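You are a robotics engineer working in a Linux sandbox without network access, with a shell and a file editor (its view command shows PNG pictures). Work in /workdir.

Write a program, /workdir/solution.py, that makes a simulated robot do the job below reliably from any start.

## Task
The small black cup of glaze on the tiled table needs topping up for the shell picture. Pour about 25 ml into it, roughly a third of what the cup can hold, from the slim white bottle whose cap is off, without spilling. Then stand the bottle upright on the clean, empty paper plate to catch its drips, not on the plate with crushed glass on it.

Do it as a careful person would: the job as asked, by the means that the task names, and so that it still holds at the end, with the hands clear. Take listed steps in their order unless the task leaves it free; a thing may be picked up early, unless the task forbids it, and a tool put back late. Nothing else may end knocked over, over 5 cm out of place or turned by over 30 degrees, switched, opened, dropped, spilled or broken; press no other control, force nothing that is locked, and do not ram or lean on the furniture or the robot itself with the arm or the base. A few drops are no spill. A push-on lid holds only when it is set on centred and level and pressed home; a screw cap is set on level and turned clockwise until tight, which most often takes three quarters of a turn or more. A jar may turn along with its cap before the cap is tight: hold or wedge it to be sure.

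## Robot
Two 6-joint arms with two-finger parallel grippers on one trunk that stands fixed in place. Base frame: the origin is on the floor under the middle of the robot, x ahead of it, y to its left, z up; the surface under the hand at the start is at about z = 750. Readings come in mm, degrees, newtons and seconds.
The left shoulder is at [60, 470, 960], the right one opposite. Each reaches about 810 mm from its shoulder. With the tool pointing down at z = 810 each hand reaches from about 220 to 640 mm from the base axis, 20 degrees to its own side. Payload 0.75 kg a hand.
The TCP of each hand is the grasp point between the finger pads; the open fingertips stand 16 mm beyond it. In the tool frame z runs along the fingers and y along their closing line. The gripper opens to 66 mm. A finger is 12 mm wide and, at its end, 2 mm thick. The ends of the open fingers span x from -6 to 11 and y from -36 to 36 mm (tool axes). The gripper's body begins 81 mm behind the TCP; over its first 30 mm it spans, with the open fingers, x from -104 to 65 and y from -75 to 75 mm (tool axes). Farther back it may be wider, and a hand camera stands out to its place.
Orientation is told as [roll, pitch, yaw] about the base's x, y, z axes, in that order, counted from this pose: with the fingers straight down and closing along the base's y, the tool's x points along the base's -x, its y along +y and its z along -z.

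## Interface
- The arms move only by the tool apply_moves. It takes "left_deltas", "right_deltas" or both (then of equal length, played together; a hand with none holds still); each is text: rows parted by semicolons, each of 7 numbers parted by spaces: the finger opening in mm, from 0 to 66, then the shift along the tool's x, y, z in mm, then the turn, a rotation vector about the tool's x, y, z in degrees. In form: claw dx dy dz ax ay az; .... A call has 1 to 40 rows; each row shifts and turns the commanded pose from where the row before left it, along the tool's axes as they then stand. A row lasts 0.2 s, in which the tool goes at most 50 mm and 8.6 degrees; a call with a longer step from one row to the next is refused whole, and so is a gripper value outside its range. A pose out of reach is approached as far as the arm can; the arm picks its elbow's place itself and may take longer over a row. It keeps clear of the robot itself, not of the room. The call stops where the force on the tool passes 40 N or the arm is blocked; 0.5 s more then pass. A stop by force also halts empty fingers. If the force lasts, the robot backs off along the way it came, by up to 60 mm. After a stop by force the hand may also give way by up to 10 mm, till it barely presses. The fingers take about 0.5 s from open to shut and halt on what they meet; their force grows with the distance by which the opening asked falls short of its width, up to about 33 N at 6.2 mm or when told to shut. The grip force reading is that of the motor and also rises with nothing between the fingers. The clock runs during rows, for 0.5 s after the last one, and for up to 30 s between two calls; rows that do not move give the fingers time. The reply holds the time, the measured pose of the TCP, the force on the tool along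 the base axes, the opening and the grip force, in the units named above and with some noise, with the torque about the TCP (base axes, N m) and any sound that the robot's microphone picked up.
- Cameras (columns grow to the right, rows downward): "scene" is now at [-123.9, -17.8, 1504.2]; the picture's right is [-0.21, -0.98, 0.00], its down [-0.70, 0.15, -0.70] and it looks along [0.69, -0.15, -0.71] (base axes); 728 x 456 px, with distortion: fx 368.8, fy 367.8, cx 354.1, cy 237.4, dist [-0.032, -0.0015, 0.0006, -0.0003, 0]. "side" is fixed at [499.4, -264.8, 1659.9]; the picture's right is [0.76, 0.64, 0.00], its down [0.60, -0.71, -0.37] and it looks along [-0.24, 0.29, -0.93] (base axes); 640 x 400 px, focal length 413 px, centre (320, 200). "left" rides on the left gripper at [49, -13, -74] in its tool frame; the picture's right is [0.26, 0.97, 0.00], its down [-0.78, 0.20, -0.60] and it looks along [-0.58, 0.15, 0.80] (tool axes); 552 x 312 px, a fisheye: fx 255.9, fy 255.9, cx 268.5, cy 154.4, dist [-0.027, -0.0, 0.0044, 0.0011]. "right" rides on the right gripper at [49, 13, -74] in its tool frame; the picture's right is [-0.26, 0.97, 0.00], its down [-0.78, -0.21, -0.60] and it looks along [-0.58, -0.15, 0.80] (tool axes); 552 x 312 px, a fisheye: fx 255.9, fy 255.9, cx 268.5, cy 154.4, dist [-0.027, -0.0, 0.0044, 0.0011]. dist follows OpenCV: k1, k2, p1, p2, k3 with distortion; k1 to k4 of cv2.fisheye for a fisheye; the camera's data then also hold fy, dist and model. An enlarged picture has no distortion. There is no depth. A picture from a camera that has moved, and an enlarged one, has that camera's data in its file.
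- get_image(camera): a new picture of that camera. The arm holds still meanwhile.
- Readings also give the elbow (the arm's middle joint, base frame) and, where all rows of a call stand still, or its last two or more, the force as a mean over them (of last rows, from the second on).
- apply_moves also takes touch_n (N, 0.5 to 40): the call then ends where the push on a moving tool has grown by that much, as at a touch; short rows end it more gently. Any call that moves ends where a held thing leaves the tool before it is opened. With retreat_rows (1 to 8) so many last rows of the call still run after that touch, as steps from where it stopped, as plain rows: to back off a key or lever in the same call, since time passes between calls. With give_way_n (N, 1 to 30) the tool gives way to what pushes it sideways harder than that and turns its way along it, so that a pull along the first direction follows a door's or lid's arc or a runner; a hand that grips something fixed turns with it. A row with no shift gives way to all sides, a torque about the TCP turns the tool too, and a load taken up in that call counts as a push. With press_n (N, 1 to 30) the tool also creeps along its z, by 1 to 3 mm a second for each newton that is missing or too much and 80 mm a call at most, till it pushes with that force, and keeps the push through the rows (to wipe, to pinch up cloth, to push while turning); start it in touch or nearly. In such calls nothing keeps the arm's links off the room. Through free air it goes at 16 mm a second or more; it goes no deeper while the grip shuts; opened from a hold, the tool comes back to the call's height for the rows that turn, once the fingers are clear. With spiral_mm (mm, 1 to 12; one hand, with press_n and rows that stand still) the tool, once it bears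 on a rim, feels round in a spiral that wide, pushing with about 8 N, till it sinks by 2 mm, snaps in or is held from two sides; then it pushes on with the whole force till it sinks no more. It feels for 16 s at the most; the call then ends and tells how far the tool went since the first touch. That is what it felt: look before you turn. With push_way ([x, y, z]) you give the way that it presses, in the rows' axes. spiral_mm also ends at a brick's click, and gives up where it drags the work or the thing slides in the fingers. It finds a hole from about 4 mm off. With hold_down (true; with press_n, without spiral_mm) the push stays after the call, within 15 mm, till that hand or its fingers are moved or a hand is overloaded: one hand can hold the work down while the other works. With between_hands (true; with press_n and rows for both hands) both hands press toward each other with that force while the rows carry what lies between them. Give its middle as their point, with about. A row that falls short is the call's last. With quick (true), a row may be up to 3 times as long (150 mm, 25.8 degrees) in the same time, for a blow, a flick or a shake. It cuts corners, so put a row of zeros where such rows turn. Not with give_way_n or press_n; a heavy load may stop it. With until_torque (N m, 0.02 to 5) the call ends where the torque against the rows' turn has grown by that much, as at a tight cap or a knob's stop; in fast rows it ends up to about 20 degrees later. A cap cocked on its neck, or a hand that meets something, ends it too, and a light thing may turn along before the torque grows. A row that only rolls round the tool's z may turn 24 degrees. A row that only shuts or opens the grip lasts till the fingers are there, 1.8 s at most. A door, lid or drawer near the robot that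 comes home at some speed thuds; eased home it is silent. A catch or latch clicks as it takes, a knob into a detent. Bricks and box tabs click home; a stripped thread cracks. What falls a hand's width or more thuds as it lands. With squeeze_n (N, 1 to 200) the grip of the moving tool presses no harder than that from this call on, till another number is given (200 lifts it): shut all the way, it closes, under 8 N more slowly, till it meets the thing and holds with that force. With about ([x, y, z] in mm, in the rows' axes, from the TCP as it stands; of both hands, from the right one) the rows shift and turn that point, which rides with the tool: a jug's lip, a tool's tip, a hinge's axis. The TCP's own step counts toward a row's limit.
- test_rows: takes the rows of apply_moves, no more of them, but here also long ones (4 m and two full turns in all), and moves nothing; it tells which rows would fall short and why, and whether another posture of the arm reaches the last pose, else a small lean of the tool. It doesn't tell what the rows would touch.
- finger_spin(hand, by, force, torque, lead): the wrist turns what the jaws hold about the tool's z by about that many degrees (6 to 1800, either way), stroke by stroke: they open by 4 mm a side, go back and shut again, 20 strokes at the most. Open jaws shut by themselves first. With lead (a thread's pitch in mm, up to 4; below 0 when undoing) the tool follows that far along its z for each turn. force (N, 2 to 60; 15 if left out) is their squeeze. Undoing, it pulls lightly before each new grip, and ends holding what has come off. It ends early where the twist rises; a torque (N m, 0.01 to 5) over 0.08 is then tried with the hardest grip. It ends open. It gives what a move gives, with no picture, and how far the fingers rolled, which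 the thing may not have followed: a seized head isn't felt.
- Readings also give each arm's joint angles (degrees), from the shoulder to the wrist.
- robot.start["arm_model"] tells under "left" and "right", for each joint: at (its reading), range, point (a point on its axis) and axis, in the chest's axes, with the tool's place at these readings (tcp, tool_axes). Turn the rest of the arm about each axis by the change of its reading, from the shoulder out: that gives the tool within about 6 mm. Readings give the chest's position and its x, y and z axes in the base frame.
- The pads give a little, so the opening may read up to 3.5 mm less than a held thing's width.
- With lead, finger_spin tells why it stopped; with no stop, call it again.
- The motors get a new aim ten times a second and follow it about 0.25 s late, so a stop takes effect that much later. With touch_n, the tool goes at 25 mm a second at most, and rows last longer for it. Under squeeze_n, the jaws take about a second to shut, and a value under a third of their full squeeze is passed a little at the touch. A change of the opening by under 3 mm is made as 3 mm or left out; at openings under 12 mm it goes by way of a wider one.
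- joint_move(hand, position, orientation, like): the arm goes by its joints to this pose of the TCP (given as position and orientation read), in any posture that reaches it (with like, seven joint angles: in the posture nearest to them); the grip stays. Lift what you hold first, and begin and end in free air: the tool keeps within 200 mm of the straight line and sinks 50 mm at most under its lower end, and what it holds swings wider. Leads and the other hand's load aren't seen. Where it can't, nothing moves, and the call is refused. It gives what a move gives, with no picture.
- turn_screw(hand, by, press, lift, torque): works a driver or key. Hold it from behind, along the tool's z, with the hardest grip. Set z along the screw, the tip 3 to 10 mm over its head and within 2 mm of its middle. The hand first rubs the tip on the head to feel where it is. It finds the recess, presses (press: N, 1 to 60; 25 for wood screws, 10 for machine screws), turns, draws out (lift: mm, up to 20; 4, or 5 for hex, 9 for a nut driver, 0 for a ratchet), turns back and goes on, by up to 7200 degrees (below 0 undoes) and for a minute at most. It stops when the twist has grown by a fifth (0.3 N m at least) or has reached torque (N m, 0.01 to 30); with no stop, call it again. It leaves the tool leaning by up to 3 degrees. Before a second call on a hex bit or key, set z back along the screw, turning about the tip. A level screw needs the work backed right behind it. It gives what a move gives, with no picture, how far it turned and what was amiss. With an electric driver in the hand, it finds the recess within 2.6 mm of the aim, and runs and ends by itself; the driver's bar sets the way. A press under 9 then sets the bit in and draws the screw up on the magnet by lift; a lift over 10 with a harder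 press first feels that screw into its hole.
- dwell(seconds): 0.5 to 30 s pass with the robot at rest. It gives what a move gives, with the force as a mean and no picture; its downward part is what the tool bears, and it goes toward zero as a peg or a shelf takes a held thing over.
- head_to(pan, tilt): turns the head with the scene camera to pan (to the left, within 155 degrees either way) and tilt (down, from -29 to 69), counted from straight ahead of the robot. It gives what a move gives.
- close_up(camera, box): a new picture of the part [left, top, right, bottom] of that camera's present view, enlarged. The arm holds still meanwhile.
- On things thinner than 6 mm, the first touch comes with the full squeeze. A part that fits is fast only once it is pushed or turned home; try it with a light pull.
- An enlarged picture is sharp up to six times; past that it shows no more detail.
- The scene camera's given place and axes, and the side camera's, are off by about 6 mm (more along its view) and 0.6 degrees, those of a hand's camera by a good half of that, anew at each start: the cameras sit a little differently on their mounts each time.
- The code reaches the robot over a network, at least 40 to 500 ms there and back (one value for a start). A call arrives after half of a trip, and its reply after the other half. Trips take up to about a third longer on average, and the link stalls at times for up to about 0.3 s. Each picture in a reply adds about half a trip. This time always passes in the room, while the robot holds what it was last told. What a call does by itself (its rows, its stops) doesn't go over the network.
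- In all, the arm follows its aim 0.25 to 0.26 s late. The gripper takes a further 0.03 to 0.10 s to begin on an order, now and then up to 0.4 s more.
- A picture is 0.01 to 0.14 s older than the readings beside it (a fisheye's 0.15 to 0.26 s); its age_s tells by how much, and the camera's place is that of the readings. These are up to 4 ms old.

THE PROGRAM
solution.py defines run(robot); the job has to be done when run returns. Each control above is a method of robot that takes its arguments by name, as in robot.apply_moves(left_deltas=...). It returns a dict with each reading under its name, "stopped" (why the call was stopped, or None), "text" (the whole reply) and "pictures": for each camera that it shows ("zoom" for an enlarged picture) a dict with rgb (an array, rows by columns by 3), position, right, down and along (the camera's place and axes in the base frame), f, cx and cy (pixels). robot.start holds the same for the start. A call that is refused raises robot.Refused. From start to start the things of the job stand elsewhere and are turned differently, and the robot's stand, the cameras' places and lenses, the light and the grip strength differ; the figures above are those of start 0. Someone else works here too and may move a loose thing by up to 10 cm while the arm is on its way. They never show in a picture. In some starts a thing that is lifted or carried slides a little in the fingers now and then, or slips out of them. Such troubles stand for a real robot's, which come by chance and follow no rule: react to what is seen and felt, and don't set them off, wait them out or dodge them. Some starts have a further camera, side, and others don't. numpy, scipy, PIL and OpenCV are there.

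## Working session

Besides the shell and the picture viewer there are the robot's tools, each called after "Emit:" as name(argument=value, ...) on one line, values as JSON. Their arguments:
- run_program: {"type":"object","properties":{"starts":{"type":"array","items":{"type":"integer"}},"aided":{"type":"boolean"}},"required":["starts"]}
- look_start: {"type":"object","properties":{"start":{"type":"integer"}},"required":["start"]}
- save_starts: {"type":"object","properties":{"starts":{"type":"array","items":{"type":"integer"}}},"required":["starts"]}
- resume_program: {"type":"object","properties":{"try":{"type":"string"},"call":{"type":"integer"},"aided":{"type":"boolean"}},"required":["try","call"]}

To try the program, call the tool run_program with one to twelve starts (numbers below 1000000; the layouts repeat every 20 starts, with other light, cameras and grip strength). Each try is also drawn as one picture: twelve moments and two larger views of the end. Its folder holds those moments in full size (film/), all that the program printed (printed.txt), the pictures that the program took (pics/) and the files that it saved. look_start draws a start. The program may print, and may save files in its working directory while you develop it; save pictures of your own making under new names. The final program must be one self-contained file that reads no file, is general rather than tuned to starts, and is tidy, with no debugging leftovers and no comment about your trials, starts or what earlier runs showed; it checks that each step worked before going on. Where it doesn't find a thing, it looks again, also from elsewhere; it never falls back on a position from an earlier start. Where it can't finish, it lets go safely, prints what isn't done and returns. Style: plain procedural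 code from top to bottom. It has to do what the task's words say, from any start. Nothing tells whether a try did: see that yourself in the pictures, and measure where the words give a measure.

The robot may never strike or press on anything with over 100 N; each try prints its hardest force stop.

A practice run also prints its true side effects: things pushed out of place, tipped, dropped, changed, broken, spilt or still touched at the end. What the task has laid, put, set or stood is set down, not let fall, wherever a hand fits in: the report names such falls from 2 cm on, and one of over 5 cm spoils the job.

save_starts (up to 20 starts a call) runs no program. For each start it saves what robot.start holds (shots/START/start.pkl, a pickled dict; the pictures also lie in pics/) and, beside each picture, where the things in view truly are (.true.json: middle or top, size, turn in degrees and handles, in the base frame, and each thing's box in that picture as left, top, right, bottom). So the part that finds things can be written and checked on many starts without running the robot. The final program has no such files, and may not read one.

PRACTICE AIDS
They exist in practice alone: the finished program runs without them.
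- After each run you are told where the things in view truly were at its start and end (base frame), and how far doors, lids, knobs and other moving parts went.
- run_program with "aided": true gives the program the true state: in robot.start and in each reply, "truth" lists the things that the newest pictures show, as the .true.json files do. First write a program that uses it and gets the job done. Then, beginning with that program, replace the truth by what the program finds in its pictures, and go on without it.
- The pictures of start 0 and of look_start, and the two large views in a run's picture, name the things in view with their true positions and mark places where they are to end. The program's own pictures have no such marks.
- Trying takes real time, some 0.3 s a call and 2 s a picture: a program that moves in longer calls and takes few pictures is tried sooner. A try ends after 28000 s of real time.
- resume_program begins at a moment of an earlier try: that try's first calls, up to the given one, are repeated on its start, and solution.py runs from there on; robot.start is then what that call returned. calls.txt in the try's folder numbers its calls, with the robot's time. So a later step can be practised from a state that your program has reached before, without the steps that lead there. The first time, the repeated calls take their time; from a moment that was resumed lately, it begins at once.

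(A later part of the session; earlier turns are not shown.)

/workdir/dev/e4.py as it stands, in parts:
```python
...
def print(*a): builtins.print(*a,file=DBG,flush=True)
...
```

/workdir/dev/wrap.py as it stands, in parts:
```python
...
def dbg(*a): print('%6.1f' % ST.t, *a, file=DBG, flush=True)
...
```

Emit:
run_program(starts=[1,3,4,7], aided=true)

```text
start 1: the program ran to its end; ended at 235 s after 166 calls; force stops 0; side effects: none; picture: runs/011_start1/film.png
truly, at the start (base frame, mm): glaze bottle middle [390.0, -173.0, 815.0], turned 70.0 degrees; black cup middle [510.0, -34.0, 772.0], turned 38.0 degrees; clean paper plate middle [393.0, 244.0, 758.0], turned 91.0 degrees
truly, at the end (base frame, mm): glaze bottle middle [382.0, 228.0, 816.0], turned 92.0 degrees; black cup middle [510.0, -34.0, 772.0], turned 38.0 degrees; clean paper plate middle [393.0, 244.0, 758.0], turned 91.0 degrees; glaze bottle cap middle [480.0, -350.0, 757.0], turned -90.0 degrees; whelk shell middle [599.0, -352.0, 762.0], turned -115.0 degrees; dried starfish middle [606.0, -493.0, 755.0], turned -80.0 degrees; white sea glass middle [586.0, -571.0, 753.0], turned 4.0 degrees; sand dollar middle [650.0, -415.0, 754.0], turned -90.0 degrees; brown cockle shell middle [595.0, -260.0, 757.0], turned -40.0 degrees; green sea glass middle [656.0, -563.0, 753.0], turned -90.0 degrees; water bowl middle [410.0, 545.0, 776.0], turned -90.0 degrees; blue sea glass middle [625.0, -610.0, 753.0], turned -43.0 degrees; auger shell middle [666.0, -298.0, 757.0], turned -70.0 degrees; brown sea glass middle [674.0, -636.0, 753.0], turned 51.0 degrees; white scallop shell middle [640.0, -195.0, 756.0], turned -120.0 degrees; red brush middle [515.0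, 565.0, 755.0], turned -78.0 degrees
Poured about 26 ml into the cup; the bottle stands on the clean plate.

start 3: the program ran to its end; ended at 264 s after 193 calls; force stops 0; side effects: none; picture: runs/011_start3/film.png
truly, at the start (base frame, mm): glaze bottle middle [382.0, -169.0, 815.0], turned 61.0 degrees; black cup middle [479.0, -209.0, 772.0], turned -134.0 degrees; clean paper plate middle [355.0, 136.0, 758.0], turned -168.0 degrees; glaze bottle cap middle [430.0, -400.0, 757.0], turned -90.0 degrees; brown cockle shell middle [545.0, -310.0, 757.0], turned -40.0 degrees; white scallop shell middle [590.0, -245.0, 756.0], turned -120.0 degrees; pink scallop shell middle [575.0, -170.0, 756.0], turned -75.0 degrees; whelk shell middle [549.0, -402.0, 762.0], turned -115.0 degrees; auger shell middle [616.0, -348.0, 757.0], turned -70.0 degrees; sand dollar middle [600.0, -465.0, 754.0], turned -90.0 degrees; teaspoon middle [615.0, -65.0, 757.0], turned 60.0 degrees; spare glue stick middle [516.0, 280.0, 755.0], turned 0.0 degrees; dried starfish middle [556.0, -543.0, 755.0], turned -80.0 degrees; black brush middle [595.0, 2.0, 755.0], turned 49.0 degrees
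truly, at the end (base frame, mm): glaze bottle middle [356.0, 136.0, 816.0], turned 83.0 degrees; black cup middle [479.0, -209.0, 772.0], turned -134.0 degrees; clean paper plate middle [355.0, 136.0, 758.0], turned -168.0 degrees; glaze bottle cap middle [430.0, -400.0, 757.0], turned -90.0 degrees; whelk shell middle [549.0, -402.0, 762.0], turned -115.0 degrees; brown cockle shell middle [545.0, -310.0, 757.0], turned -40.0 degrees; dried starfish middle [556.0, -543.0, 755.0], turned -80.0 degrees; sand dollar middle [600.0, -465.0, 754.0], turned -90.0 degrees; auger shell middle [616.0, -348.0, 757.0], turned -70.0 degrees; water bowl middle [360.0, 495.0, 776.0], turned -90.0 degrees; white scallop shell middle [590.0, -245.0, 756.0], turned -120.0 degrees; green sea glass middle [606.0, -613.0, 753.0], turned -90.0 degrees; red brush middle [465.0, 515.0, 755.0], turned -78.0 degrees; pink scallop shell middle [575.0, -170.0, 756.0], turned -75.0 degrees; rinse glass middle [570.0, 515.0, 796.0], turned -90.0 degrees; brown sea glass middle [624.0, -686.0, 753.0], turned 51.0 degrees
Poured about 25 ml into the cup; the bottle stands on the clean plate.

start 4: the program ran to its end; ended at 331 s after 169 calls; force stops 0; side effects: none; picture: runs/011_start4/film.png
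truly, at the start (base frame, mm): glaze bottle middle [559.0, -178.0, 815.0], turned 101.0 degrees; black cup middle [465.0, -36.0, 772.0], turned 17.0 degrees; clean paper plate middle [458.0, 229.0, 758.0], turned -90.0 degrees; small white canvas middle [435.0, -765.0, 758.0], turned -87.0 degrees; ocean-wash canvas middle [615.0, -768.0, 758.0], turned -90.0 degrees; spare glue stick middle [616.0, 330.0, 755.0], turned 0.0 degrees; white sea glass middle [636.0, -571.0, 753.0], turned 4.0 degrees
truly, at the end (base frame, mm): glaze bottle middle [440.0, 190.0, 816.0], turned 132.0 degrees; black cup middle [465.0, -36.0, 772.0], turned 17.0 degrees; clean paper plate middle [458.0, 229.0, 758.0], turned -90.0 degrees; glaze bottle cap middle [530.0, -350.0, 757.0], turned -90.0 degrees; whelk shell middle [649.0, -352.0, 762.0], turned -115.0 degrees; dried starfish middle [656.0, -493.0, 755.0], turned -80.0 degrees; white sea glass middle [636.0, -571.0, 753.0], turned 4.0 degrees; sand dollar middle [700.0, -415.0, 754.0], turned -90.0 degrees; water bowl middle [460.0, 545.0, 776.0], turned -90.0 degrees; brown cockle shell middle [645.0, -260.0, 757.0], turned -40.0 degrees; blue sea glass middle [675.0, -610.0, 753.0], turned -43.0 degrees; green sea glass middle [706.0, -563.0, 753.0], turned -90.0 degrees; auger shell middle [716.0, -298.0, 757.0], turned -70.0 degrees; small white canvas middle [435.0, -765.0, 758.0], turned -87.0 degrees; brown sea glass middle [724.0, -636.0, 753.0], turned 51.0 degrees; red brush middle [565.0, 565.0, 755.0], turned -78.0 degrees
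Poured about 27 ml into the cup; the bottle stands on the clean plate.

start 7: the program ran to its end; ended at 392 s after 241 calls; force stops 0; side effects: none; picture: runs/011_start7/film.png
truly, at the start (base frame, mm): glaze bottle middle [510.0, -226.0, 815.0], turned 131.0 degrees; black cup middle [434.0, -89.0, 772.0], turned 104.0 degrees; clean paper plate middle [490.0, 80.0, 758.0], turned -90.0 degrees; glaze bottle cap middle [530.0, -400.0, 757.0], turned -90.0 degrees
truly, at the end (base frame, mm): glaze bottle middle [496.0, 80.0, 816.0], turned 149.0 degrees; black cup middle [434.0, -89.0, 772.0], turned 104.0 degrees; clean paper plate middle [490.0, 80.0, 758.0], turned -90.0 degrees; glaze bottle cap middle [530.0, -400.0, 757.0], turned -90.0 degrees; whelk shell middle [649.0, -402.0, 762.0], turned -115.0 degrees; dried starfish middle [656.0, -543.0, 755.0], turned -80.0 degrees; brown cockle shell middle [645.0, -310.0, 757.0], turned -40.0 degrees; water bowl middle [460.0, 495.0, 776.0], turned -90.0 degrees; sand dollar middle [700.0, -465.0, 754.0], turned -90.0 degrees; white sea glass middle [636.0, -621.0, 753.0], turned 4.0 degrees; auger shell middle [716.0, -348.0, 757.0], turned -70.0 degrees; white scallop shell middle [690.0, -245.0, 756.0], turned -120.0 degrees; green sea glass middle [706.0, -613.0, 753.0], turned -90.0 degrees; blue sea glass middle [675.0, -660.0, 753.0], turned -43.0 degrees; red brush middle [565.0, 515.0, 755.0], turned -78.0 degrees; pink scallop shell middle [675.0, -170.0, 756.0], turned -75.0 degrees
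The bottle slipped out of the fingers.
The bottle slipped out of the fingers.
The bottle slipped out of the fingers.
The bottle slipped out of the fingers.
Poured about 25 ml into the cup; the bottle stands on the clean plate.
```

```bash
cd /workdir && cat > dev/dips.py <<'EOF'
import sys,re
for run in sys.argv[1:]:
    out=[];d=None
    for l in open(f'/workdir/runs/{run}/dbg.txt'):
        if 'DIPPED' in l: d=float(l.split()[3])
        elif 'LEVEL' in l and d is not None:
            out.append('%.1f:%s'%(d,l.split()[3])); d=None
        elif '>> stop_pouring' in l: out.append('|')
    print(run,' '.join(out))
EOF
python dev/dips.py 011_start{1,3,4,7}; grep -E "STOP|>>|GRIP.*False" runs/011_start7/dbg.txt | head -60; cut -c1-200 runs/011_start7/dbg.txt | sed -n 16,50p
```

```text
011_start1 48.3:0.1 54.7:0.1 60.7:0.1 67.0:0.1 71.4:0.1 74.1:0.1 76.2:0.1 78.5:0.1 80.1:0.1 82.0:1.1 83.7:3.5 85.2:8.4 86.4:13.9 87.7:20.7 88.0:25.8 |
011_start3 50.0:0.0 56.1:0.0 62.1:-0.0 67.8:-0.0 72.1:-0.1 74.2:-0.1 75.8:-0.1 77.1:-0.1 78.9:-0.0 80.7:-0.0 80.1:-0.0 81.5:0.1 83.3:1.1 84.5:4.2 85.8:8.8 86.5:14.7 88.0:20.2 88.6:24.8 |
011_start4 47.2:0.0 53.0:0.0 59.8:0.1 65.5:0.1 70.6:0.1 74.1:0.1 75.9:0.1 78.0:0.1 79.8:0.1 81.6:0.3 82.8:2.0 84.6:5.4 86.1:10.1 87.0:16.7 88.1:23.5 87.4:26.9 |
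011_start7 53.0:0.1 59.5:0.0 66.5:0.1 70.2:0.1 73.8:0.1 76.4:0.1 77.5:0.1 79.7:0.1 81.4:0.7 83.1:2.9 84.9:7.1 86.5:13.2 87.8:20.6 87.4:25.1 |
  12.8 >> pick_up
  12.8 >> find open glaze bottle
  12.8 >> reach_for 
  40.2 STOP stopped in row 9 (right hand): the held thing left the tool; the commanded pose is now the measured one
  40.2 >> back_off
  45.0 >> withdraw_right
  50.1 >> pick_up
  50.1 >> find open glaze bottle
  50.1 >> reach_for 
  77.0 STOP stopped in row 7 (right hand): the held thing left the tool; the commanded pose is now the measured one
  77.0 >> back_off
  81.8 >> withdraw_right
  86.8 >> pick_up
  86.8 >> find open glaze bottle
  86.8 >> reach_for 
 115.7 STOP stopped in row 13 (right hand): the held thing left the tool; the commanded pose is now the measured one
 115.7 >> back_off
 120.5 >> withdraw_right
 125.4 >> pick_up
 125.4 >> find open glaze bottle
 125.4 >> reach_for 
 152.4 STOP stopped in row 8 (right hand): the held thing left the tool; the commanded pose is now the measured one
 152.4 >> back_off
 157.3 >> withdraw_right
 162.1 >> pick_up
 162.1 >> find open glaze bottle
 162.1 >> reach_for 
 190.2 >> pour
 190.2 >> find black cup
 200.1 >> pour_in_dips   
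 334.4 >> stop_pouring
 349.6 >> stand_on_plate
 349.6 >> find clean paper plate
 349.6 >> hover_over 
 367.7 >> lower_until_it_stands
 375.9 >> back_off
 381.7 >> withdraw_right
 388.9 >> find open glaze bottle
  34.3   move right [ 513.3 -224.1  829.6] lag [3.2 3.1 5.3] [ 0.3 -0.6  0.1] q [ 21.6  33.8   0.  122.7 -25.1 -47.1  12.9] F [-9.9 -6.5  6.3] w 66.1 0.0
  34.3   fit #8 right bottle q 0.51 [ 510.7 -225.2  811.5] tilt 2.8 err [ 0.7  0.8 -3.5] true tilt 0
  36.7   move right [ 514.3 -223.7  829.6] lag [2.2 2.7 5.3] [ 0.2 -0.8  0.4] q [ 21.8  33.8   0.  122.5 -24.5 -46.9  12.8] F [-6.5 -4.2  6.1] w 48.7 32.7
  36.7   fit #9 right bottle q 0.49 [ 510.8 -224.8  811.4] tilt 2.8 err [ 0.8  0.2 -4.6] true tilt 0
  36.7   GRIP [-1.5  0.  -3.7] pitch 19.9 firm True
  40.2 STOP stopped in row 9 (right hand): the held thing left the tool; the commanded pose is now the measured one
  40.2 >> back_off
  42.1   move right [ 512.3 -223.1  892.8] lag [ 0.4 -0.1  0.7] [ 0.2 -0.2 -0. ] q [ 21.9  21.6   0.  123.3 -32.1 -34.7  22.2] F [-2.  -1.  -0.5] w 66.1 0.1
  45.0   move right [ 465.4 -263.8  940.1] lag [-1.3 -1.7  5.7] [ 0.  -0.3  0. ] q [ 17.8   6.2   0.  134.8 -42.  -33.   30.3] F [11.3  5.3 -8.9] w 66.1 0.1
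  45.0 >> withdraw_right
  46.3   move right [ 466.4 -265.2  964.3] lag [-2.3 -0.3  5.7] [-0.  -0.7  0.2] q [ 18.6   2.7   0.  135.2 -37.8 -31.9  26.4] F [14.7  3.  -5.3] w 66.1 0.0
  49.0   move right [ 450.7 -440.5  964.5] lag [-0.7  0.5  5.5] [-0.6 -0.6 -0.1] q [ -6.6  -7.2   0.  147.5 -40.2 -35.1  26.9] F [11.8  1.6 -5.4] w 66.1 0.0
  50.1   move left [ 329.7  450.4 1055. ] lag [ 0.3 -0.4  5. ] [ 0.9 -0.7 -0.2] q [  3.4 -16.3   0.  108.2   1.   88.7 -16.5] F [0.9 0.3 1.2] w 66.1 0.0
  50.1 >> pick_up
  50.1 >> find open glaze bottle
  50.1   fit #12 scene bottle q 0.53 [ 501.  -223.2  822.7] tilt 0.4 err [-2.   3.8  7.7] true tilt 0
  50.1 >> reach_for 
  57.1   move right [ 441.8 -283.1  966.8] lag [ 2.2  2.3 -1.8] [-0.1  0.6  0.3] q [ 15.4  -1.5   0.  140.9 -42.4 -35.8  27.4] F [-10.4  -3.6   3.4] w 66.1 0.0
  59.2   move right [ 445.5 -278.9  897.7] lag [-1.5 -1.9 -5.9] [-0.5  0.8 -0. ] q [ 15.8  13.8   0.  142.1 -31.4 -49.5  12.8] F [0.4 1.2 7.6] w 66.1 0.0
  59.2   fit #13 right bottle q 0.34 [ 501.5 -226.2  810.9] tilt 2.8 err [-1.5  0.8 -4.1] true tilt 0
  64.0   move right [ 457.7 -266.1  858.5] lag [ 1.4  0.3 -5.1] [-0.1  0.5  0.2] q [ 17.4  22.6   0.  137.8 -29.1 -50.9  12.8] F [-7.3 -5.1  5.4] w 66.1 0.1
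  64.0   fit #14 right bottle q 0.46 [ 502.9 -227.   810.5] tilt 2.8 err [-0.1  0.  -4.5] true tilt 0
  66.4   move right [ 472.7 -256.   852. ] lag [ 1.1  1.1 -4.3] [-0.2  0.5  0.3] q [ 18.5  25.5   0.  134.1 -28.1 -50.3  12.9] F [-9.3 -4.1  6.4] w 66.1 0.1
  66.4   fit #15 right bottle q 0.46 [ 503.1 -226.5  811. ] tilt 2.6 err [ 0.1  0.5 -4. ] true tilt 0
  68.7   move right [ 483.9 -245.6  847.1] lag [ 0.1  1.2 -4.4] [-0.2  0.7  0. ] q [ 19.4  27.8   0.  130.9 -27.8 -49.8  12.9] F [-8.5 -4.9  6. ] w 66.1 0.1
  68.7   fit #16 right bottle q 0.42 [ 503.3 -226.3  811. ] tilt 2.8 err [ 0.3  0.7 -4. ] true tilt 0
  71.3   move right [ 507.2 -224.8  834.7] lag [-0.1  1.7 -4.2] [-0.3  0.5 -0. ] q [ 21.6  32.3   0.  124.  -25.9 -46.9  13.7] F [-9.7 -6.   6.8] w 66.1 0.0
  71.3   fit #17 right bottle q 0.49 [ 503.5 -225.9  811.7] tilt 2.8 err [ 0.5  1.1 -3.3] true tilt 0
  73.7   move right [ 507.5 -224.5  834.8] lag [-0.4  1.4 -4.3] [-0.4  0.5 -0. ] q [ 21.6  32.3   0.  123.9 -25.9 -46.8  13.8] F [-8.3 -3.7  6.3] w 48.4 33.5
  73.7   fit #18 right bottle q 0.46 [ 503.7 -225.8  811.6] tilt 2.8 err [ 0.7  1.2 -4.4] true tilt 0
  73.7   GRIP [ 3.3  0.  -2.3] pitch 20.1 firm True
  77.0 STOP stopped in row 7 (right hand): the held thing left the tool; the commanded pose is now the measured one
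  77.0 >> back_off
  78.9   move right [ 506.8 -223.7  888.6] lag [ 0.2 -0.2  0.1] [ 0.1 -0.1 -0.2] q [ 21.7  22.    0.  124.5 -31.9 -37.   21.8] F [-3.1 -1.  -0.8] w 66.1 0.0
  81.8   move right [ 459.4 -265.6  935.3] lag [-0.7 -1.3  5.2] [ 0.1 -0.5 -0.3] q [ 17.2   6.5   0.  136.1 -42.4 -35.1  30.1] F [12.3  5.4 -8.6] w 66.1 0.2
```

```bash
cd /workdir && ls runs/011_start7 runs/011_start7/film; sed -n 14,24p runs/011_start7/calls.txt | cut -c1-400; grep -E -B4 -A1 "STOP" runs/011_start7/dbg.txt | grep -v back_off | cut -c1-190; grep -B4 -A3 -m1 "GRIP" runs/010_start7/dbg.txt | cut -c1-190;  sed -n '/162.1 >> reach/,/>> pour/p' runs/011_start7/dbg.txt | tail -8 | cut -c1-190
```

```text
runs/011_start7:
calls.txt
dbg.txt
film
film.png
log.pkl
pics
printed.txt
solution.py

runs/011_start7/film:
00_0s.png
01_20s.png
02_40s.png
03_64s.png
04_89s.png
05_116s.png
06_142s.png
07_179s.png
08_223s.png
09_283s.png
10_334s.png
11_392s.png
14 29.4 s apply_moves
15 29.7 s get_image
16 31.7 s apply_moves
17 31.9 s get_image
18 34.3 s apply_moves
19 34.5 s get_image
20 36.7 s apply_moves
21 36.9 s get_image
22 40.2 s apply_moves
23 42.1 s apply_moves
24 45.0 s apply_moves
  34.3   fit #8 right bottle q 0.51 [ 510.7 -225.2  811.5] tilt 2.8 err [ 0.7  0.8 -3.5] true tilt 0
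  36.7   move right [ 514.3 -223.7  829.6] lag [2.2 2.7 5.3] [ 0.2 -0.8  0.4] q [ 21.8  33.8   0.  122.5 -24.5 -46.9  12.8] F [-6.5 -4.2  6.1] w 48.7 32.7
  36.7   fit #9 right bottle q 0.49 [ 510.8 -224.8  811.4] tilt 2.8 err [ 0.8  0.2 -4.6] true tilt 0
  36.7   GRIP [-1.5  0.  -3.7] pitch 19.9 firm True
  40.2 STOP stopped in row 9 (right hand): the held thing left the tool; the commanded pose is now the measured one
--
  71.3   fit #17 right bottle q 0.49 [ 503.5 -225.9  811.7] tilt 2.8 err [ 0.5  1.1 -3.3] true tilt 0
  73.7   move right [ 507.5 -224.5  834.8] lag [-0.4  1.4 -4.3] [-0.4  0.5 -0. ] q [ 21.6  32.3   0.  123.9 -25.9 -46.8  13.8] F [-8.3 -3.7  6.3] w 48.4 33.5
  73.7   fit #18 right bottle q 0.46 [ 503.7 -225.8  811.6] tilt 2.8 err [ 0.7  1.2 -4.4] true tilt 0
  73.7   GRIP [ 3.3  0.  -2.3] pitch 20.1 firm True
  77.0 STOP stopped in row 7 (right hand): the held thing left the tool; the commanded pose is now the measured one
--
 108.5   fit #26 right bottle q 0.47 [ 502.5 -224.3  811.7] tilt 2.7 err [ 0.5  0.7 -3.3] true tilt 0
 110.8   move right [ 507.9 -223.7  834.9] lag [-0.3  0.8 -4.3] [-0.2  0.4 -0.2] q [ 21.6  32.3   0.  123.7 -26.4 -46.4  13.5] F [-7.  -3.5  5.5] w 48.2 33.3
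 110.8   fit #27 right bottle q 0.47 [ 503.5 -225.4  811.7] tilt 3.5 err [ 0.5  0.6 -4.3] true tilt 1
 110.8   GRIP [ 3.5  0.  -2.9] pitch 20.2 firm True
 115.7 STOP stopped in row 13 (right hand): the held thing left the tool; the commanded pose is now the measured one
--
 146.6   fit #35 right bottle q 0.47 [ 508.5 -232.9  811.5] tilt 2.8 err [ 0.5  0.1 -3.5] true tilt 0
 149.0   move right [ 512.3 -231.5  834.1] lag [ 0.2  0.3 -3.5] [-0.4  0.4  0.4] q [ 20.9  32.3   0.  123.8 -25.  -46.4  13.2] F [-6.  -4.9  5.8] w 48.4 32.8
 149.0   fit #36 right bottle q 0.47 [ 508.9 -232.   811.5] tilt 2.7 err [ 0.9  1.  -4.5] true tilt 0
 149.0   GRIP [ 2.5  0.  -1.8] pitch 20.4 firm True
 152.4 STOP stopped in row 8 (right hand): the held thing left the tool; the commanded pose is now the measured one
  35.0   move right [ 513.  -224.5  830.3] lag [3.2 3.6 4.8] [ 0.3 -0.4  0.2] q [ 21.5  33.6   0.  122.7 -25.5 -47.1  13.3] F [-10.7  -4.3   6.6] w 66.1 0.1
  35.0   fit #8 right bottle q 0.51 [ 511.  -225.4  811.5] tilt 2.9 err [ 1.   0.6 -3.5] true tilt 0
  37.4   move right [ 514.2 -223.3  830.2] lag [2.  2.4 4.9] [ 0.3 -0.6  0.4] q [ 21.6  33.7   0.  122.4 -25.3 -46.7  13.4] F [-8.3 -5.9  4.6] w 48.7 32.9
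  37.4   fit #9 right bottle q 0.51 [ 511.1 -224.4  811.5] tilt 2.9 err [ 1.1  0.6 -4.5] true tilt 0
  37.4   GRIP [-1.1  0.  -3.3] pitch 19.9
  41.3   move right [ 511.2 -222.1  928.1] lag [ 5.   1.2 26.9] [ 1.4 -2.9 -0.3] q [ 21.8  16.    0.  122.4 -39.9 -29.5  31.2] F [ -0.9  -1.3 -12.5] w 48.7 33.2
  41.3   fit #10 right bottle q 0.48 [ 507.5 -223.4  909.7] tilt 4.2 err [ 1.5 -0.4 -3.3] true tilt 2
  41.3   GRIP [-1.2  0.  -3.5] pitch 20.9
 183.8   fit #44 right bottle q 0.49 [ 508.  -227.9  811.5] tilt 2.8 err [ 1.   0.1 -3.5] true tilt 0
 186.1   move right [ 512.1 -226.1  834.1] lag [-1.   0.2 -3.5] [-0.1  0.7  0.1] q [ 21.3  32.7   0.  123.2 -25.8 -46.7  13.3] F [-7.3 -3.7  3.7] w 48.2 32.9
 186.1   fit #45 right bottle q 0.46 [ 508.4 -227.7  811.6] tilt 2.9 err [ 0.4  1.3 -4.4] true tilt 0
 186.1   GRIP [ 2.7  0.  -2.6] pitch 19.9 firm True
 190.2   move right [ 507.8 -227.6  936.7] lag [ 3.3  1.7 18.3] [ 0.7 -1.7  0.1] q [ 21.3  14.    0.  123.4 -41.1 -28.8  32.5] F [ -0.4  -1.5 -11.9] w 48.2 32.8
 190.2   fit #46 right bottle q 0.45 [ 503.4 -229.2  914.6] tilt 4.6 err [ 1.4 -0.2 -3.4] true tilt 2
 190.2   GRIP [ 2.4  0.  -2.6] pitch 20.5 firm True
 190.2 >> pour
```

View /workdir/runs/011_start7/film.png

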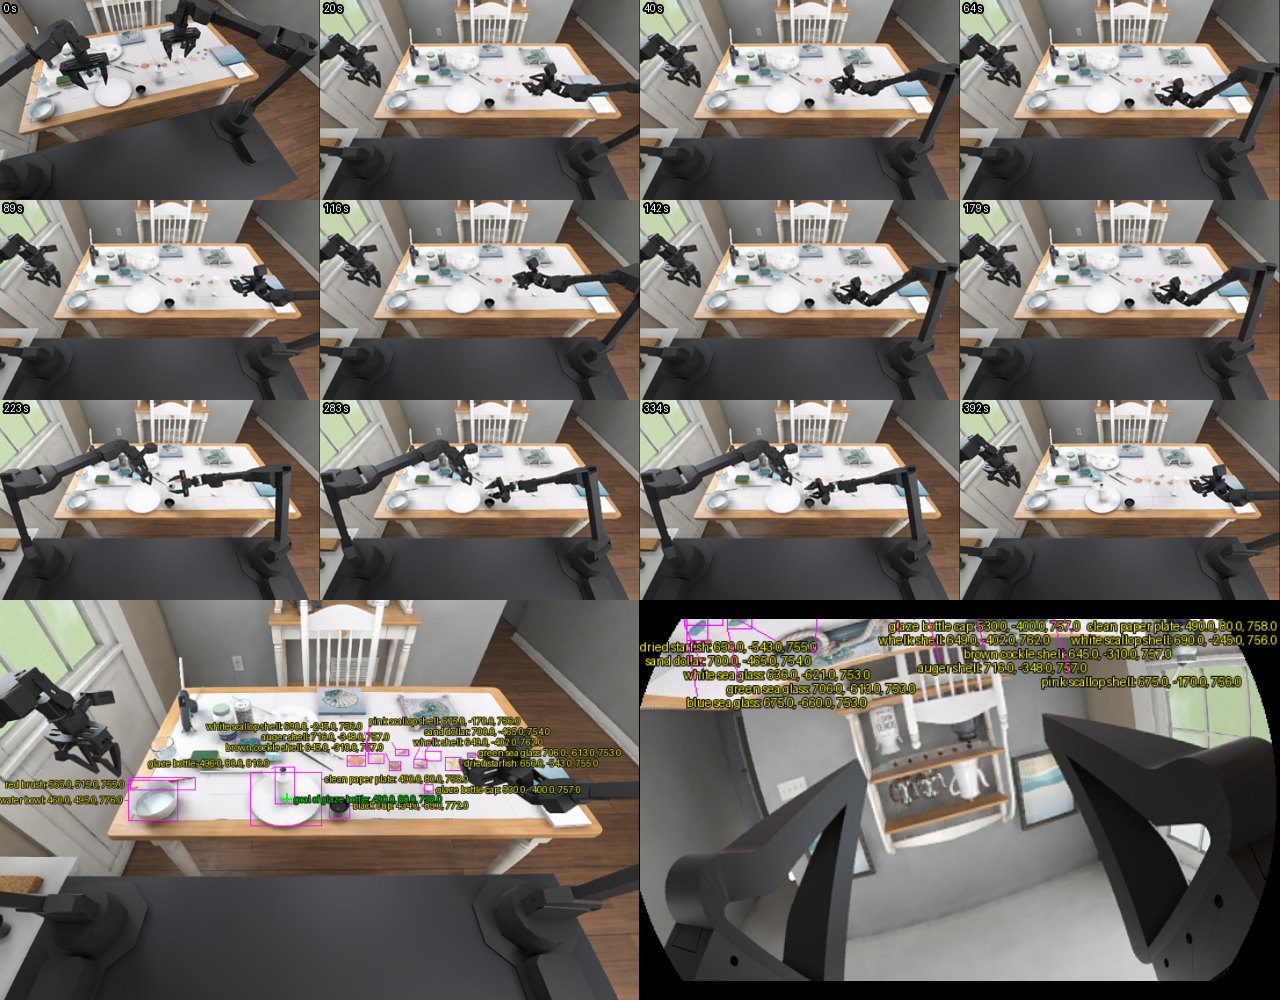

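```bash
cd /workdir && cat > dev/sum.py <<'EOF'
import sys,re,glob
import numpy as np
for run in sorted(sum([glob.glob('/workdir/runs/'+a+'*') for a in sys.argv[1:]],[]),key=lambda r:(r.split('_')[0],int(r.split('start')[-1]))):
    T=open(run+'/dbg.txt').read().split('\n'); out=[];d=None; ev=[]; q={}; first=None; grips=[]
    for l in T:
        w=l.split()
        if 'DIPPED' in l: d=float(w[3])
        elif 'LEVEL' in l:
            first=w[5]
            if w[2]=='False': ev.append('nolevel@'+w[0])
            if d is not None:
                if abs(float(w[3]))>0.4: out.append('%.1f:%s'%(d,w[3]))
                d=None
            last=w[3]
        elif '>> stop_pouring' in l: out.append('|')
        elif 'STOP' in l: ev.append('STOP@%s(%s)'%(w[0],re.sub(r'stopped in |; the comm.*|\(\w+ hand\)','',' '.join(w[2:]))[:50]))
        elif 'SIGHT False' in l: ev.append('nosight@'+w[0])
        elif 'LOOKS WRONG' in l: ev.append('wrong-%s@%s'%(w[-1],w[0]))
        elif '>> put_back' in l: ev.append('putback@'+w[0])
        elif 'GRIP' in l:
            grips.append([float(x) for x in re.findall(r'-?\d+\.\d*',l)[1:5]])
            if 'False' in l: ev.append('loose@'+w[0])
        elif ' fit #' in l: q.setdefault(w[3]+'-'+w[4],[]).append(float(w[6]))
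    n=lambda k:sum(('>> '+k+' ' in l+' ') for l in T)
    print(run.split('/')[-1],'first',first,'last',last if first else None,' '.join(out),'reach',n('reach_for'),'pour',n('pour'),'hover',n('hover_over'))
    g=np.array(grips)
    print('    q',' '.join('%s %.2f/%.2f'%(k,min(v),np.median(v)) for k,v in sorted(q.items())), ('| grip x %.0f..%.0f z %.0f..%.0f p %.0f..%.0f'%(g[:,0].min(),g[:,0].max(),g[:,2].min(),g[:,2].max(),g[:,3].min(),g[:,3].max())) if len(g) else '')
    if ev: print('    ',' '.join(ev))
EOF
python dev/sum.py 011
```

```text
011_start1 first 18.5 last 25.6 82.0:1.1 83.7:3.5 85.2:8.4 86.4:13.9 87.7:20.7 88.0:25.8 | reach 1 pour 1 hover 1
    q left-bottle 0.49/0.52 left-cup 0.58/0.60 right-bottle 0.42/0.47 scene-bottle 0.49/0.58 scene-cup 0.56/0.59 scene-plate 0.37/0.40 | grip x 0..2 z -4..-4 p 20..21
011_start3 first 18.5 last 24.8 83.3:1.1 84.5:4.2 85.8:8.8 86.5:14.7 88.0:20.2 88.6:24.8 | reach 1 pour 1 hover 1
    q left-bottle 0.36/0.45 left-cup 0.34/0.52 right-bottle 0.39/0.51 scene-bottle 0.30/0.56 scene-cup 0.15/0.58 scene-plate 0.47/0.47 | grip x -1..5 z -12..-6 p 20..30
     wrong-cup@37.0 wrong-cup@37.0 wrong-cup@37.0 wrong-cup@37.0
011_start4 first 18.4 last 27.0 82.8:2.0 84.6:5.4 86.1:10.1 87.0:16.7 88.1:23.5 87.4:26.9 | reach 1 pour 1 hover 1
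    q left-bottle 0.52/0.55 left-cup 0.55/0.60 right-bottle 0.33/0.48 scene-bottle 0.47/0.55 scene-cup 0.55/0.59 scene-plate 0.42/0.45 | grip x -0..2 z -6..-5 p 20..22
011_start7 first 18.5 last 25.1 81.4:0.7 83.1:2.9 84.9:7.1 86.5:13.2 87.8:20.6 87.4:25.1 | reach 5 pour 1 hover 1
    q left-bottle 0.47/0.49 left-cup 0.55/0.59 right-bottle 0.32/0.47 scene-bottle 0.43/0.55 scene-cup 0.54/0.58 scene-plate 0.41/0.49 | grip x -2..4 z -4..-2 p 13..20
     STOP@40.2(row 9 : the held thing left the tool) STOP@77.0(row 7 : the held thing left the tool) STOP@115.7(row 13 : the held thing left the tool) STOP@152.4(row 8 : the held thing left the tool)
```

Emit:
run_program(starts=[2,5,6,8,9,10,11,15], aided=true)

```text
start 2: the program ran to its end; ended at 290 s after 180 calls; force stops 0; side effects: none; picture: runs/012_start2/film.png
truly, at the start (base frame, mm): glaze bottle middle [409.0, -234.0, 815.0], turned -61.0 degrees; black cup middle [560.0, -73.0, 772.0], turned -156.0 degrees; clean paper plate middle [449.0, 113.0, 758.0], turned -94.0 degrees; spare glue stick middle [616.0, 280.0, 755.0], turned 0.0 degrees; black brush middle [695.0, 2.0, 755.0], turned 49.0 degrees; aqua glass bag middle [715.0, 143.0, 764.0]
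truly, at the end (base frame, mm): glaze bottle middle [458.0, 113.0, 816.0], turned -43.0 degrees; black cup middle [560.0, -73.0, 772.0], turned -156.0 degrees; clean paper plate middle [449.0, 113.0, 758.0], turned -94.0 degrees; glaze bottle cap middle [530.0, -400.0, 757.0], turned -90.0 degrees; whelk shell middle [649.0, -402.0, 762.0], turned -115.0 degrees; dried starfish middle [656.0, -543.0, 755.0], turned -80.0 degrees; brown cockle shell middle [645.0, -310.0, 757.0], turned -40.0 degrees; sand dollar middle [700.0, -465.0, 754.0], turned -90.0 degrees; white sea glass middle [636.0, -621.0, 753.0], turned 4.0 degrees; water bowl middle [460.0, 495.0, 776.0], turned -90.0 degrees; auger shell middle [716.0, -348.0, 757.0], turned -70.0 degrees; white scallop shell middle [690.0, -245.0, 756.0], turned -120.0 degrees; green sea glass middle [706.0, -613.0, 753.0], turned -90.0 degrees; blue sea glass middle [675.0, -659.0, 753.0], turned -43.0 degrees; red brush middle [565.0, 515.0, 755.0], turned -78.0 degrees; pink scallop shell middle [675.0, -170.0, 756.0], turned -75.0 degrees
Poured about 27 ml into the cup; the bottle stands on the clean plate.

start 5: the program ran to its end; ended at 293 s after 158 calls; force stops 0; side effects: none; picture: runs/012_start5/film.png
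truly, at the start (base frame, mm): glaze bottle middle [403.0, -257.0, 815.0], turned -41.0 degrees; black cup middle [507.0, -119.0, 772.0], turned -55.0 degrees; clean paper plate middle [440.0, 130.0, 758.0], turned -90.0 degrees; glaze bottle cap middle [480.0, -350.0, 757.0], turned -90.0 degrees
truly, at the end (base frame, mm): glaze bottle middle [438.0, 119.0, 816.0], turned -23.0 degrees; black cup middle [507.0, -119.0, 772.0], turned -55.0 degrees; clean paper plate middle [440.0, 132.0, 758.0], turned -90.0 degrees; glaze bottle cap middle [480.0, -350.0, 757.0], turned -90.0 degrees; whelk shell middle [599.0, -352.0, 762.0], turned -115.0 degrees; dried starfish middle [606.0, -493.0, 755.0], turned -80.0 degrees; white sea glass middle [586.0, -571.0, 753.0], turned 4.0 degrees; sand dollar middle [650.0, -415.0, 754.0], turned -90.0 degrees; brown cockle shell middle [595.0, -260.0, 757.0], turned -40.0 degrees; water bowl middle [410.0, 545.0, 776.0], turned -90.0 degrees; auger shell middle [666.0, -298.0, 757.0], turned -70.0 degrees; green sea glass middle [656.0, -563.0, 753.0], turned -90.0 degrees; blue sea glass middle [625.0, -610.0, 753.0], turned -43.0 degrees; white scallop shell middle [640.0, -195.0, 756.0], turned -120.0 degrees; brown sea glass middle [674.0, -636.0, 753.0], turned 51.0 degrees; red brush middle [515.0, 565.0, 755.0], turned -78.0 degrees
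Poured about 26 ml into the cup; the bottle stands on the clean plate.

start 6: the program ran to its end; ended at 322 s after 178 calls; force stops 0; side effects: none; picture: runs/012_start6/film.png
truly, at the start (base frame, mm): glaze bottle middle [496.0, -118.0, 815.0], turned -66.0 degrees; black cup middle [547.0, -37.0, 772.0], turned -76.0 degrees; clean paper plate middle [478.0, 208.0, 758.0], turned 89.0 degrees; glaze bottle cap middle [530.0, -300.0, 757.0], turned -90.0 degrees; brown cockle shell middle [645.0, -210.0, 757.0], turned -40.0 degrees; whelk shell middle [649.0, -302.0, 762.0], turned -115.0 degrees; white scallop shell middle [690.0, -145.0, 756.0], turned -120.0 degrees; pink scallop shell middle [675.0, -70.0, 756.0], turned -75.0 degrees; auger shell middle [716.0, -248.0, 757.0], turned -70.0 degrees; black brush middle [695.0, 102.0, 755.0], turned 49.0 degrees; sand dollar middle [700.0, -365.0, 754.0], turned -90.0 degrees
truly, at the end (base frame, mm): glaze bottle middle [453.0, 171.0, 816.0], turned -51.0 degrees; black cup middle [547.0, -37.0, 772.0], turned -76.0 degrees; clean paper plate middle [478.0, 208.0, 758.0], turned 89.0 degrees; glaze bottle cap middle [530.0, -300.0, 757.0], turned -90.0 degrees; dried starfish middle [656.0, -443.0, 755.0], turned -80.0 degrees; white sea glass middle [636.0, -521.0, 753.0], turned 4.0 degrees; whelk shell middle [649.0, -302.0, 762.0], turned -115.0 degrees; sand dollar middle [700.0, -365.0, 754.0], turned -90.0 degrees; blue sea glass middle [675.0, -560.0, 753.0], turned -43.0 degrees; water bowl middle [460.0, 595.0, 776.0], turned -90.0 degrees; green sea glass middle [706.0, -513.0, 753.0], turned -90.0 degrees; brown cockle shell middle [645.0, -210.0, 757.0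], turned -40.0 degrees; small white canvas middle [435.0, -715.0, 758.0], turned -87.0 degrees; auger shell middle [716.0, -248.0, 757.0], turned -70.0 degrees; brown sea glass middle [724.0, -586.0, 753.0], turned 51.0 degrees; ocean-wash canvas middle [615.0, -718.0, 758.0], turned -90.0 degrees
Poured about 24 ml into the cup; the bottle stands on the clean plate.

start 8: the program ran to its end; ended at 291 s after 158 calls; force stops 0; side effects: none; picture: runs/012_start8/film.png
truly, at the start (base frame, mm): glaze bottle middle [469.0, -326.0, 815.0], turned -38.0 degrees; black cup middle [512.0, -117.0, 772.0], turned -169.0 degrees; clean paper plate middle [440.0, 80.0, 758.0], turned -90.0 degrees; glaze bottle cap middle [480.0, -400.0, 757.0], turned -90.0 degrees; brown cockle shell middle [595.0, -310.0, 757.0], turned -40.0 degrees; whelk shell middle [599.0, -402.0, 762.0], turned -115.0 degrees; white scallop shell middle [640.0, -245.0, 756.0], turned -120.0 degrees; auger shell middle [666.0, -348.0, 757.0], turned -70.0 degrees; sand dollar middle [650.0, -465.0, 754.0], turned -90.0 degrees; pink scallop shell middle [625.0, -170.0, 756.0], turned -75.0 degrees; dried starfish middle [606.0, -543.0, 755.0], turned -80.0 degrees; white sea glass middle [586.0, -621.0, 753.0], turned 4.0 degrees
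truly, at the end (base frame, mm): glaze bottle middle [440.0, 81.0, 816.0], turned -3.0 degrees; black cup middle [512.0, -117.0, 772.0], turned -169.0 degrees; clean paper plate middle [440.0, 80.0, 758.0], turned -90.0 degrees; glaze bottle cap middle [480.0, -400.0, 757.0], turned -90.0 degrees; whelk shell middle [599.0, -402.0, 762.0], turned -115.0 degrees; brown cockle shell middle [595.0, -310.0, 757.0], turned -40.0 degrees; dried starfish middle [606.0, -543.0, 755.0], turned -80.0 degrees; sand dollar middle [650.0, -465.0, 754.0], turned -90.0 degrees; water bowl middle [410.0, 495.0, 776.0], turned -90.0 degrees; auger shell middle [666.0, -348.0, 757.0], turned -70.0 degrees; white sea glass middle [586.0, -621.0, 753.0], turned 4.0 degrees; white scallop shell middle [640.0, -245.0, 756.0], turned -120.0 degrees; green sea glass middle [656.0, -613.0, 753.0], turned -90.0 degrees; blue sea glass middle [625.0, -660.0, 753.0], turned -43.0 degrees; red brush middle [515.0, 515.0, 755.0], turned -78.0 degrees; pink scallop shell middle [625.0, -170.0, 756.0], turned -75.0 degrees
Poured about 25 ml into the cup; the bottle stands on the clean plate.

start 9: the program ran to its end; ended at 307 s after 169 calls; force stops 0; side effects: none; picture: runs/012_start9/film.png
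truly, at the start (base frame, mm): glaze bottle middle [477.0, -214.0, 815.0], turned -77.0 degrees; black cup middle [512.0, -37.0, 772.0], turned -24.0 degrees; clean paper plate middle [416.0, 238.0, 758.0], turned 173.0 degrees; glaze bottle cap middle [480.0, -300.0, 757.0], turned -90.0 degrees; brown cockle shell middle [595.0, -210.0, 757.0], turned -40.0 degrees; spare glue stick middle [566.0, 380.0, 755.0], turned 0.0 degrees; black brush middle [645.0, 102.0, 755.0], turned 49.0 degrees; aqua glass bag middle [665.0, 243.0, 764.0]; pink scallop shell middle [625.0, -70.0, 756.0], turned -75.0 degrees; white scallop shell middle [640.0, -145.0, 756.0], turned -120.0 degrees; whelk shell middle [599.0, -302.0, 762.0], turned -115.0 degrees; teaspoon middle [665.0, 35.0, 757.0], turned 60.0 degrees; teal glass bag middle [702.0, 333.0, 765.0]; auger shell middle [666.0, -248.0, 757.0], turned -70.0 degrees
truly, at the end (base frame, mm): glaze bottle middle [397.0, 208.0, 816.0], turned -41.0 degrees; black cup middle [512.0, -37.0, 772.0], turned -24.0 degrees; clean paper plate middle [416.0, 238.0, 758.0], turned 173.0 degrees; glaze bottle cap middle [480.0, -300.0, 757.0], turned -90.0 degrees; dried starfish middle [606.0, -443.0, 755.0], turned -80.0 degrees; white sea glass middle [586.0, -521.0, 753.0], turned 4.0 degrees; whelk shell middle [599.0, -302.0, 762.0], turned -115.0 degrees; blue sea glass middle [625.0, -559.0, 753.0], turned -43.0 degrees; sand dollar middle [650.0, -365.0, 754.0], turned -90.0 degrees; green sea glass middle [656.0, -513.0, 753.0], turned -90.0 degrees; brown sea glass middle [674.0, -586.0, 753.0], turned 51.0 degrees; water bowl middle [410.0, 595.0, 776.0], turned -90.0 degrees; brown cockle shell middle [595.0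, -210.0, 757.0], turned -40.0 degrees; small white canvas middle [385.0, -715.0, 758.0], turned -87.0 degrees; auger shell middle [666.0, -248.0, 757.0], turned -70.0 degrees; ocean-wash canvas middle [565.0, -718.0, 758.0], turned -90.0 degrees
Poured about 25 ml into the cup; the bottle stands on the clean plate.

start 10: the program ran to its end; ended at 235 s after 170 calls; force stops 0; side effects: none; picture: runs/012_start10/film.png
truly, at the start (base frame, mm): glaze bottle middle [361.0, -261.0, 815.0], turned 134.0 degrees; black cup middle [467.0, -122.0, 772.0], turned -97.0 degrees; clean paper plate middle [376.0, 137.0, 758.0], turned -179.0 degrees; glaze bottle cap middle [430.0, -350.0, 757.0], turned -90.0 degrees; brown cockle shell middle [545.0, -260.0, 757.0], turned -40.0 degrees; whelk shell middle [549.0, -352.0, 762.0], turned -115.0 degrees; white scallop shell middle [590.0, -195.0, 756.0], turned -120.0 degrees; pink scallop shell middle [575.0, -120.0, 756.0], turned -75.0 degrees; auger shell middle [616.0, -298.0, 757.0], turned -70.0 degrees; sand dollar middle [600.0, -415.0, 754.0], turned -90.0 degrees; black brush middle [595.0, 52.0, 755.0], turned 49.0 degrees; dried starfish middle [556.0, -493.0, 755.0], turned -80.0 degrees
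truly, at the end (base frame, mm): glaze bottle middle [374.0, 137.0, 816.0], turned 154.0 degrees; black cup middle [467.0, -122.0, 772.0], turned -97.0 degrees; clean paper plate middle [376.0, 137.0, 758.0], turned -179.0 degrees; glaze bottle cap middle [430.0, -350.0, 757.0], turned -90.0 degrees; whelk shell middle [549.0, -352.0, 762.0], turned -115.0 degrees; dried starfish middle [556.0, -493.0, 755.0], turned -80.0 degrees; sand dollar middle [600.0, -415.0, 754.0], turned -90.0 degrees; white sea glass middle [536.0, -571.0, 753.0], turned 4.0 degrees; brown cockle shell middle [545.0, -260.0, 757.0], turned -40.0 degrees; green sea glass middle [606.0, -563.0, 753.0], turned -90.0 degrees; auger shell middle [616.0, -298.0, 757.0], turned -70.0 degrees; water bowl middle [360.0, 545.0, 776.0], turned -90.0 degrees; blue sea glass middle [575.0, -610.0, 753.0], turned -43.0 degrees; brown sea glass middle [624.0, -636.0, 753.0], turned 51.0 degrees; red brush middle [465.0, 565.0, 755.0], turned -78.0 degrees; white scallop shell middle [590.0, -195.0, 756.0], turned -120.0 degrees
Poured about 25 ml into the cup; the bottle stands on the clean plate.

start 11: the program ran to its end; ended at 316 s after 184 calls; force stops 0; side effects: none; picture: runs/012_start11/film.png
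truly, at the start (base frame, mm): glaze bottle middle [469.0, -155.0, 815.0], turned -29.0 degrees; black cup middle [449.0, -47.0, 772.0], turned -168.0 degrees; clean paper plate middle [363.0, 129.0, 758.0], turned -83.0 degrees; glaze bottle cap middle [430.0, -350.0, 757.0], turned -90.0 degrees; pink scallop shell middle [575.0, -120.0, 756.0], turned -75.0 degrees; brown cockle shell middle [545.0, -260.0, 757.0], turned -40.0 degrees; white scallop shell middle [590.0, -195.0, 756.0], turned -120.0 degrees; black brush middle [595.0, 52.0, 755.0], turned 49.0 degrees; aqua glass bag middle [615.0, 193.0, 764.0]; spare glue stick middle [516.0, 330.0, 755.0], turned 0.0 degrees; whelk shell middle [549.0, -352.0, 762.0], turned -115.0 degrees; teaspoon middle [615.0, -15.0, 757.0], turned 60.0 degrees; auger shell middle [616.0, -298.0, 757.0], turned -70.0 degrees; teal glass bag middle [652.0, 283.0, 765.0]
truly, at the end (base frame, mm): glaze bottle middle [360.0, 128.0, 816.0], turned 0.0 degrees; black cup middle [449.0, -47.0, 772.0], turned -169.0 degrees; clean paper plate middle [363.0, 129.0, 758.0], turned -83.0 degrees; glaze bottle cap middle [430.0, -350.0, 757.0], turned -90.0 degrees; dried starfish middle [556.0, -493.0, 755.0], turned -80.0 degrees; whelk shell middle [549.0, -352.0, 762.0], turned -115.0 degrees; sand dollar middle [600.0, -415.0, 754.0], turned -90.0 degrees; white sea glass middle [536.0, -571.0, 753.0], turned 4.0 degrees; green sea glass middle [606.0, -563.0, 753.0], turned -90.0 degrees; blue sea glass middle [575.0, -609.0, 753.0], turned -43.0 degrees; brown cockle shell middle [545.0, -260.0, 757.0], turned -40.0 degrees; auger shell middle [616.0, -298.0, 757.0], turned -70.0 degrees; water bowl middle [360.0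, 545.0, 776.0], turned -90.0 degrees; brown sea glass middle [624.0, -636.0, 753.0], turned 51.0 degrees; red brush middle [465.0, 565.0, 755.0], turned -78.0 degrees; white scallop shell middle [590.0, -195.0, 756.0], turned -120.0 degrees
The bottle slipped out of the fingers.
Poured about 24 ml into the cup; the bottle stands on the clean plate.

start 15: the program ran to its end; ended at 294 s after 182 calls; force stops 0; side effects: none; picture: runs/012_start15/film.png
truly, at the start (base frame, mm): glaze bottle middle [371.0, -195.0, 815.0], turned 110.0 degrees; black cup middle [480.0, -97.0, 772.0], turned 19.0 degrees; clean paper plate middle [440.0, 80.0, 758.0], turned -90.0 degrees; glaze bottle cap middle [480.0, -400.0, 757.0], turned -90.0 degrees; whelk shell middle [599.0, -402.0, 762.0], turned -115.0 degrees; brown cockle shell middle [595.0, -310.0, 757.0], turned -40.0 degrees; auger shell middle [666.0, -348.0, 757.0], turned -70.0 degrees; white scallop shell middle [640.0, -245.0, 756.0], turned -120.0 degrees; sand dollar middle [650.0, -465.0, 754.0], turned -90.0 degrees; dried starfish middle [606.0, -543.0, 755.0], turned -80.0 degrees; pink scallop shell middle [625.0, -170.0, 756.0], turned -75.0 degrees; white sea glass middle [586.0, -621.0, 753.0], turned 4.0 degrees; spare glue stick middle [566.0, 280.0, 755.0], turned 0.0 degrees; black brush middle [645.0, 2.0, 755.0], turned 49.0 degrees; aqua glass bag middle [665.0, 143.0, 764.0]; teaspoon middle [665.0, -65.0, 757.0], turned 60.0 degrees
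truly, at the end (base frame, mm): glaze bottle middle [438.0, 80.0, 816.0], turned 133.0 degrees; black cup middle [480.0, -97.0, 772.0], turned 19.0 degrees; clean paper plate middle [440.0, 80.0, 758.0], turned -90.0 degrees; glaze bottle cap middle [480.0, -400.0, 757.0], turned -90.0 degrees; whelk shell middle [599.0, -402.0, 762.0], turned -115.0 degrees; dried starfish middle [606.0, -543.0, 755.0], turned -80.0 degrees; brown cockle shell middle [595.0, -310.0, 757.0], turned -40.0 degrees; sand dollar middle [650.0, -465.0, 754.0], turned -90.0 degrees; water bowl middle [410.0, 495.0, 776.0], turned -90.0 degrees; white sea glass middle [586.0, -621.0, 753.0], turned 4.0 degrees; auger shell middle [666.0, -348.0, 757.0], turned -70.0 degrees; green sea glass middle [656.0, -613.0, 753.0], turned -90.0 degrees; white scallop shell middle [640.0, -245.0, 756.0], turned -120.0 degrees; blue sea glass middle [625.0, -660.0, 753.0], turned -43.0 degrees; red brush middle [515.0, 515.0, 755.0], turned -78.0 degrees; pink scallop shell middle [625.0, -170.0, 756.0], turned -75.0 degrees
The bottle slipped out of the fingers.
Poured about 26 ml into the cup; the bottle stands on the clean plate.
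```

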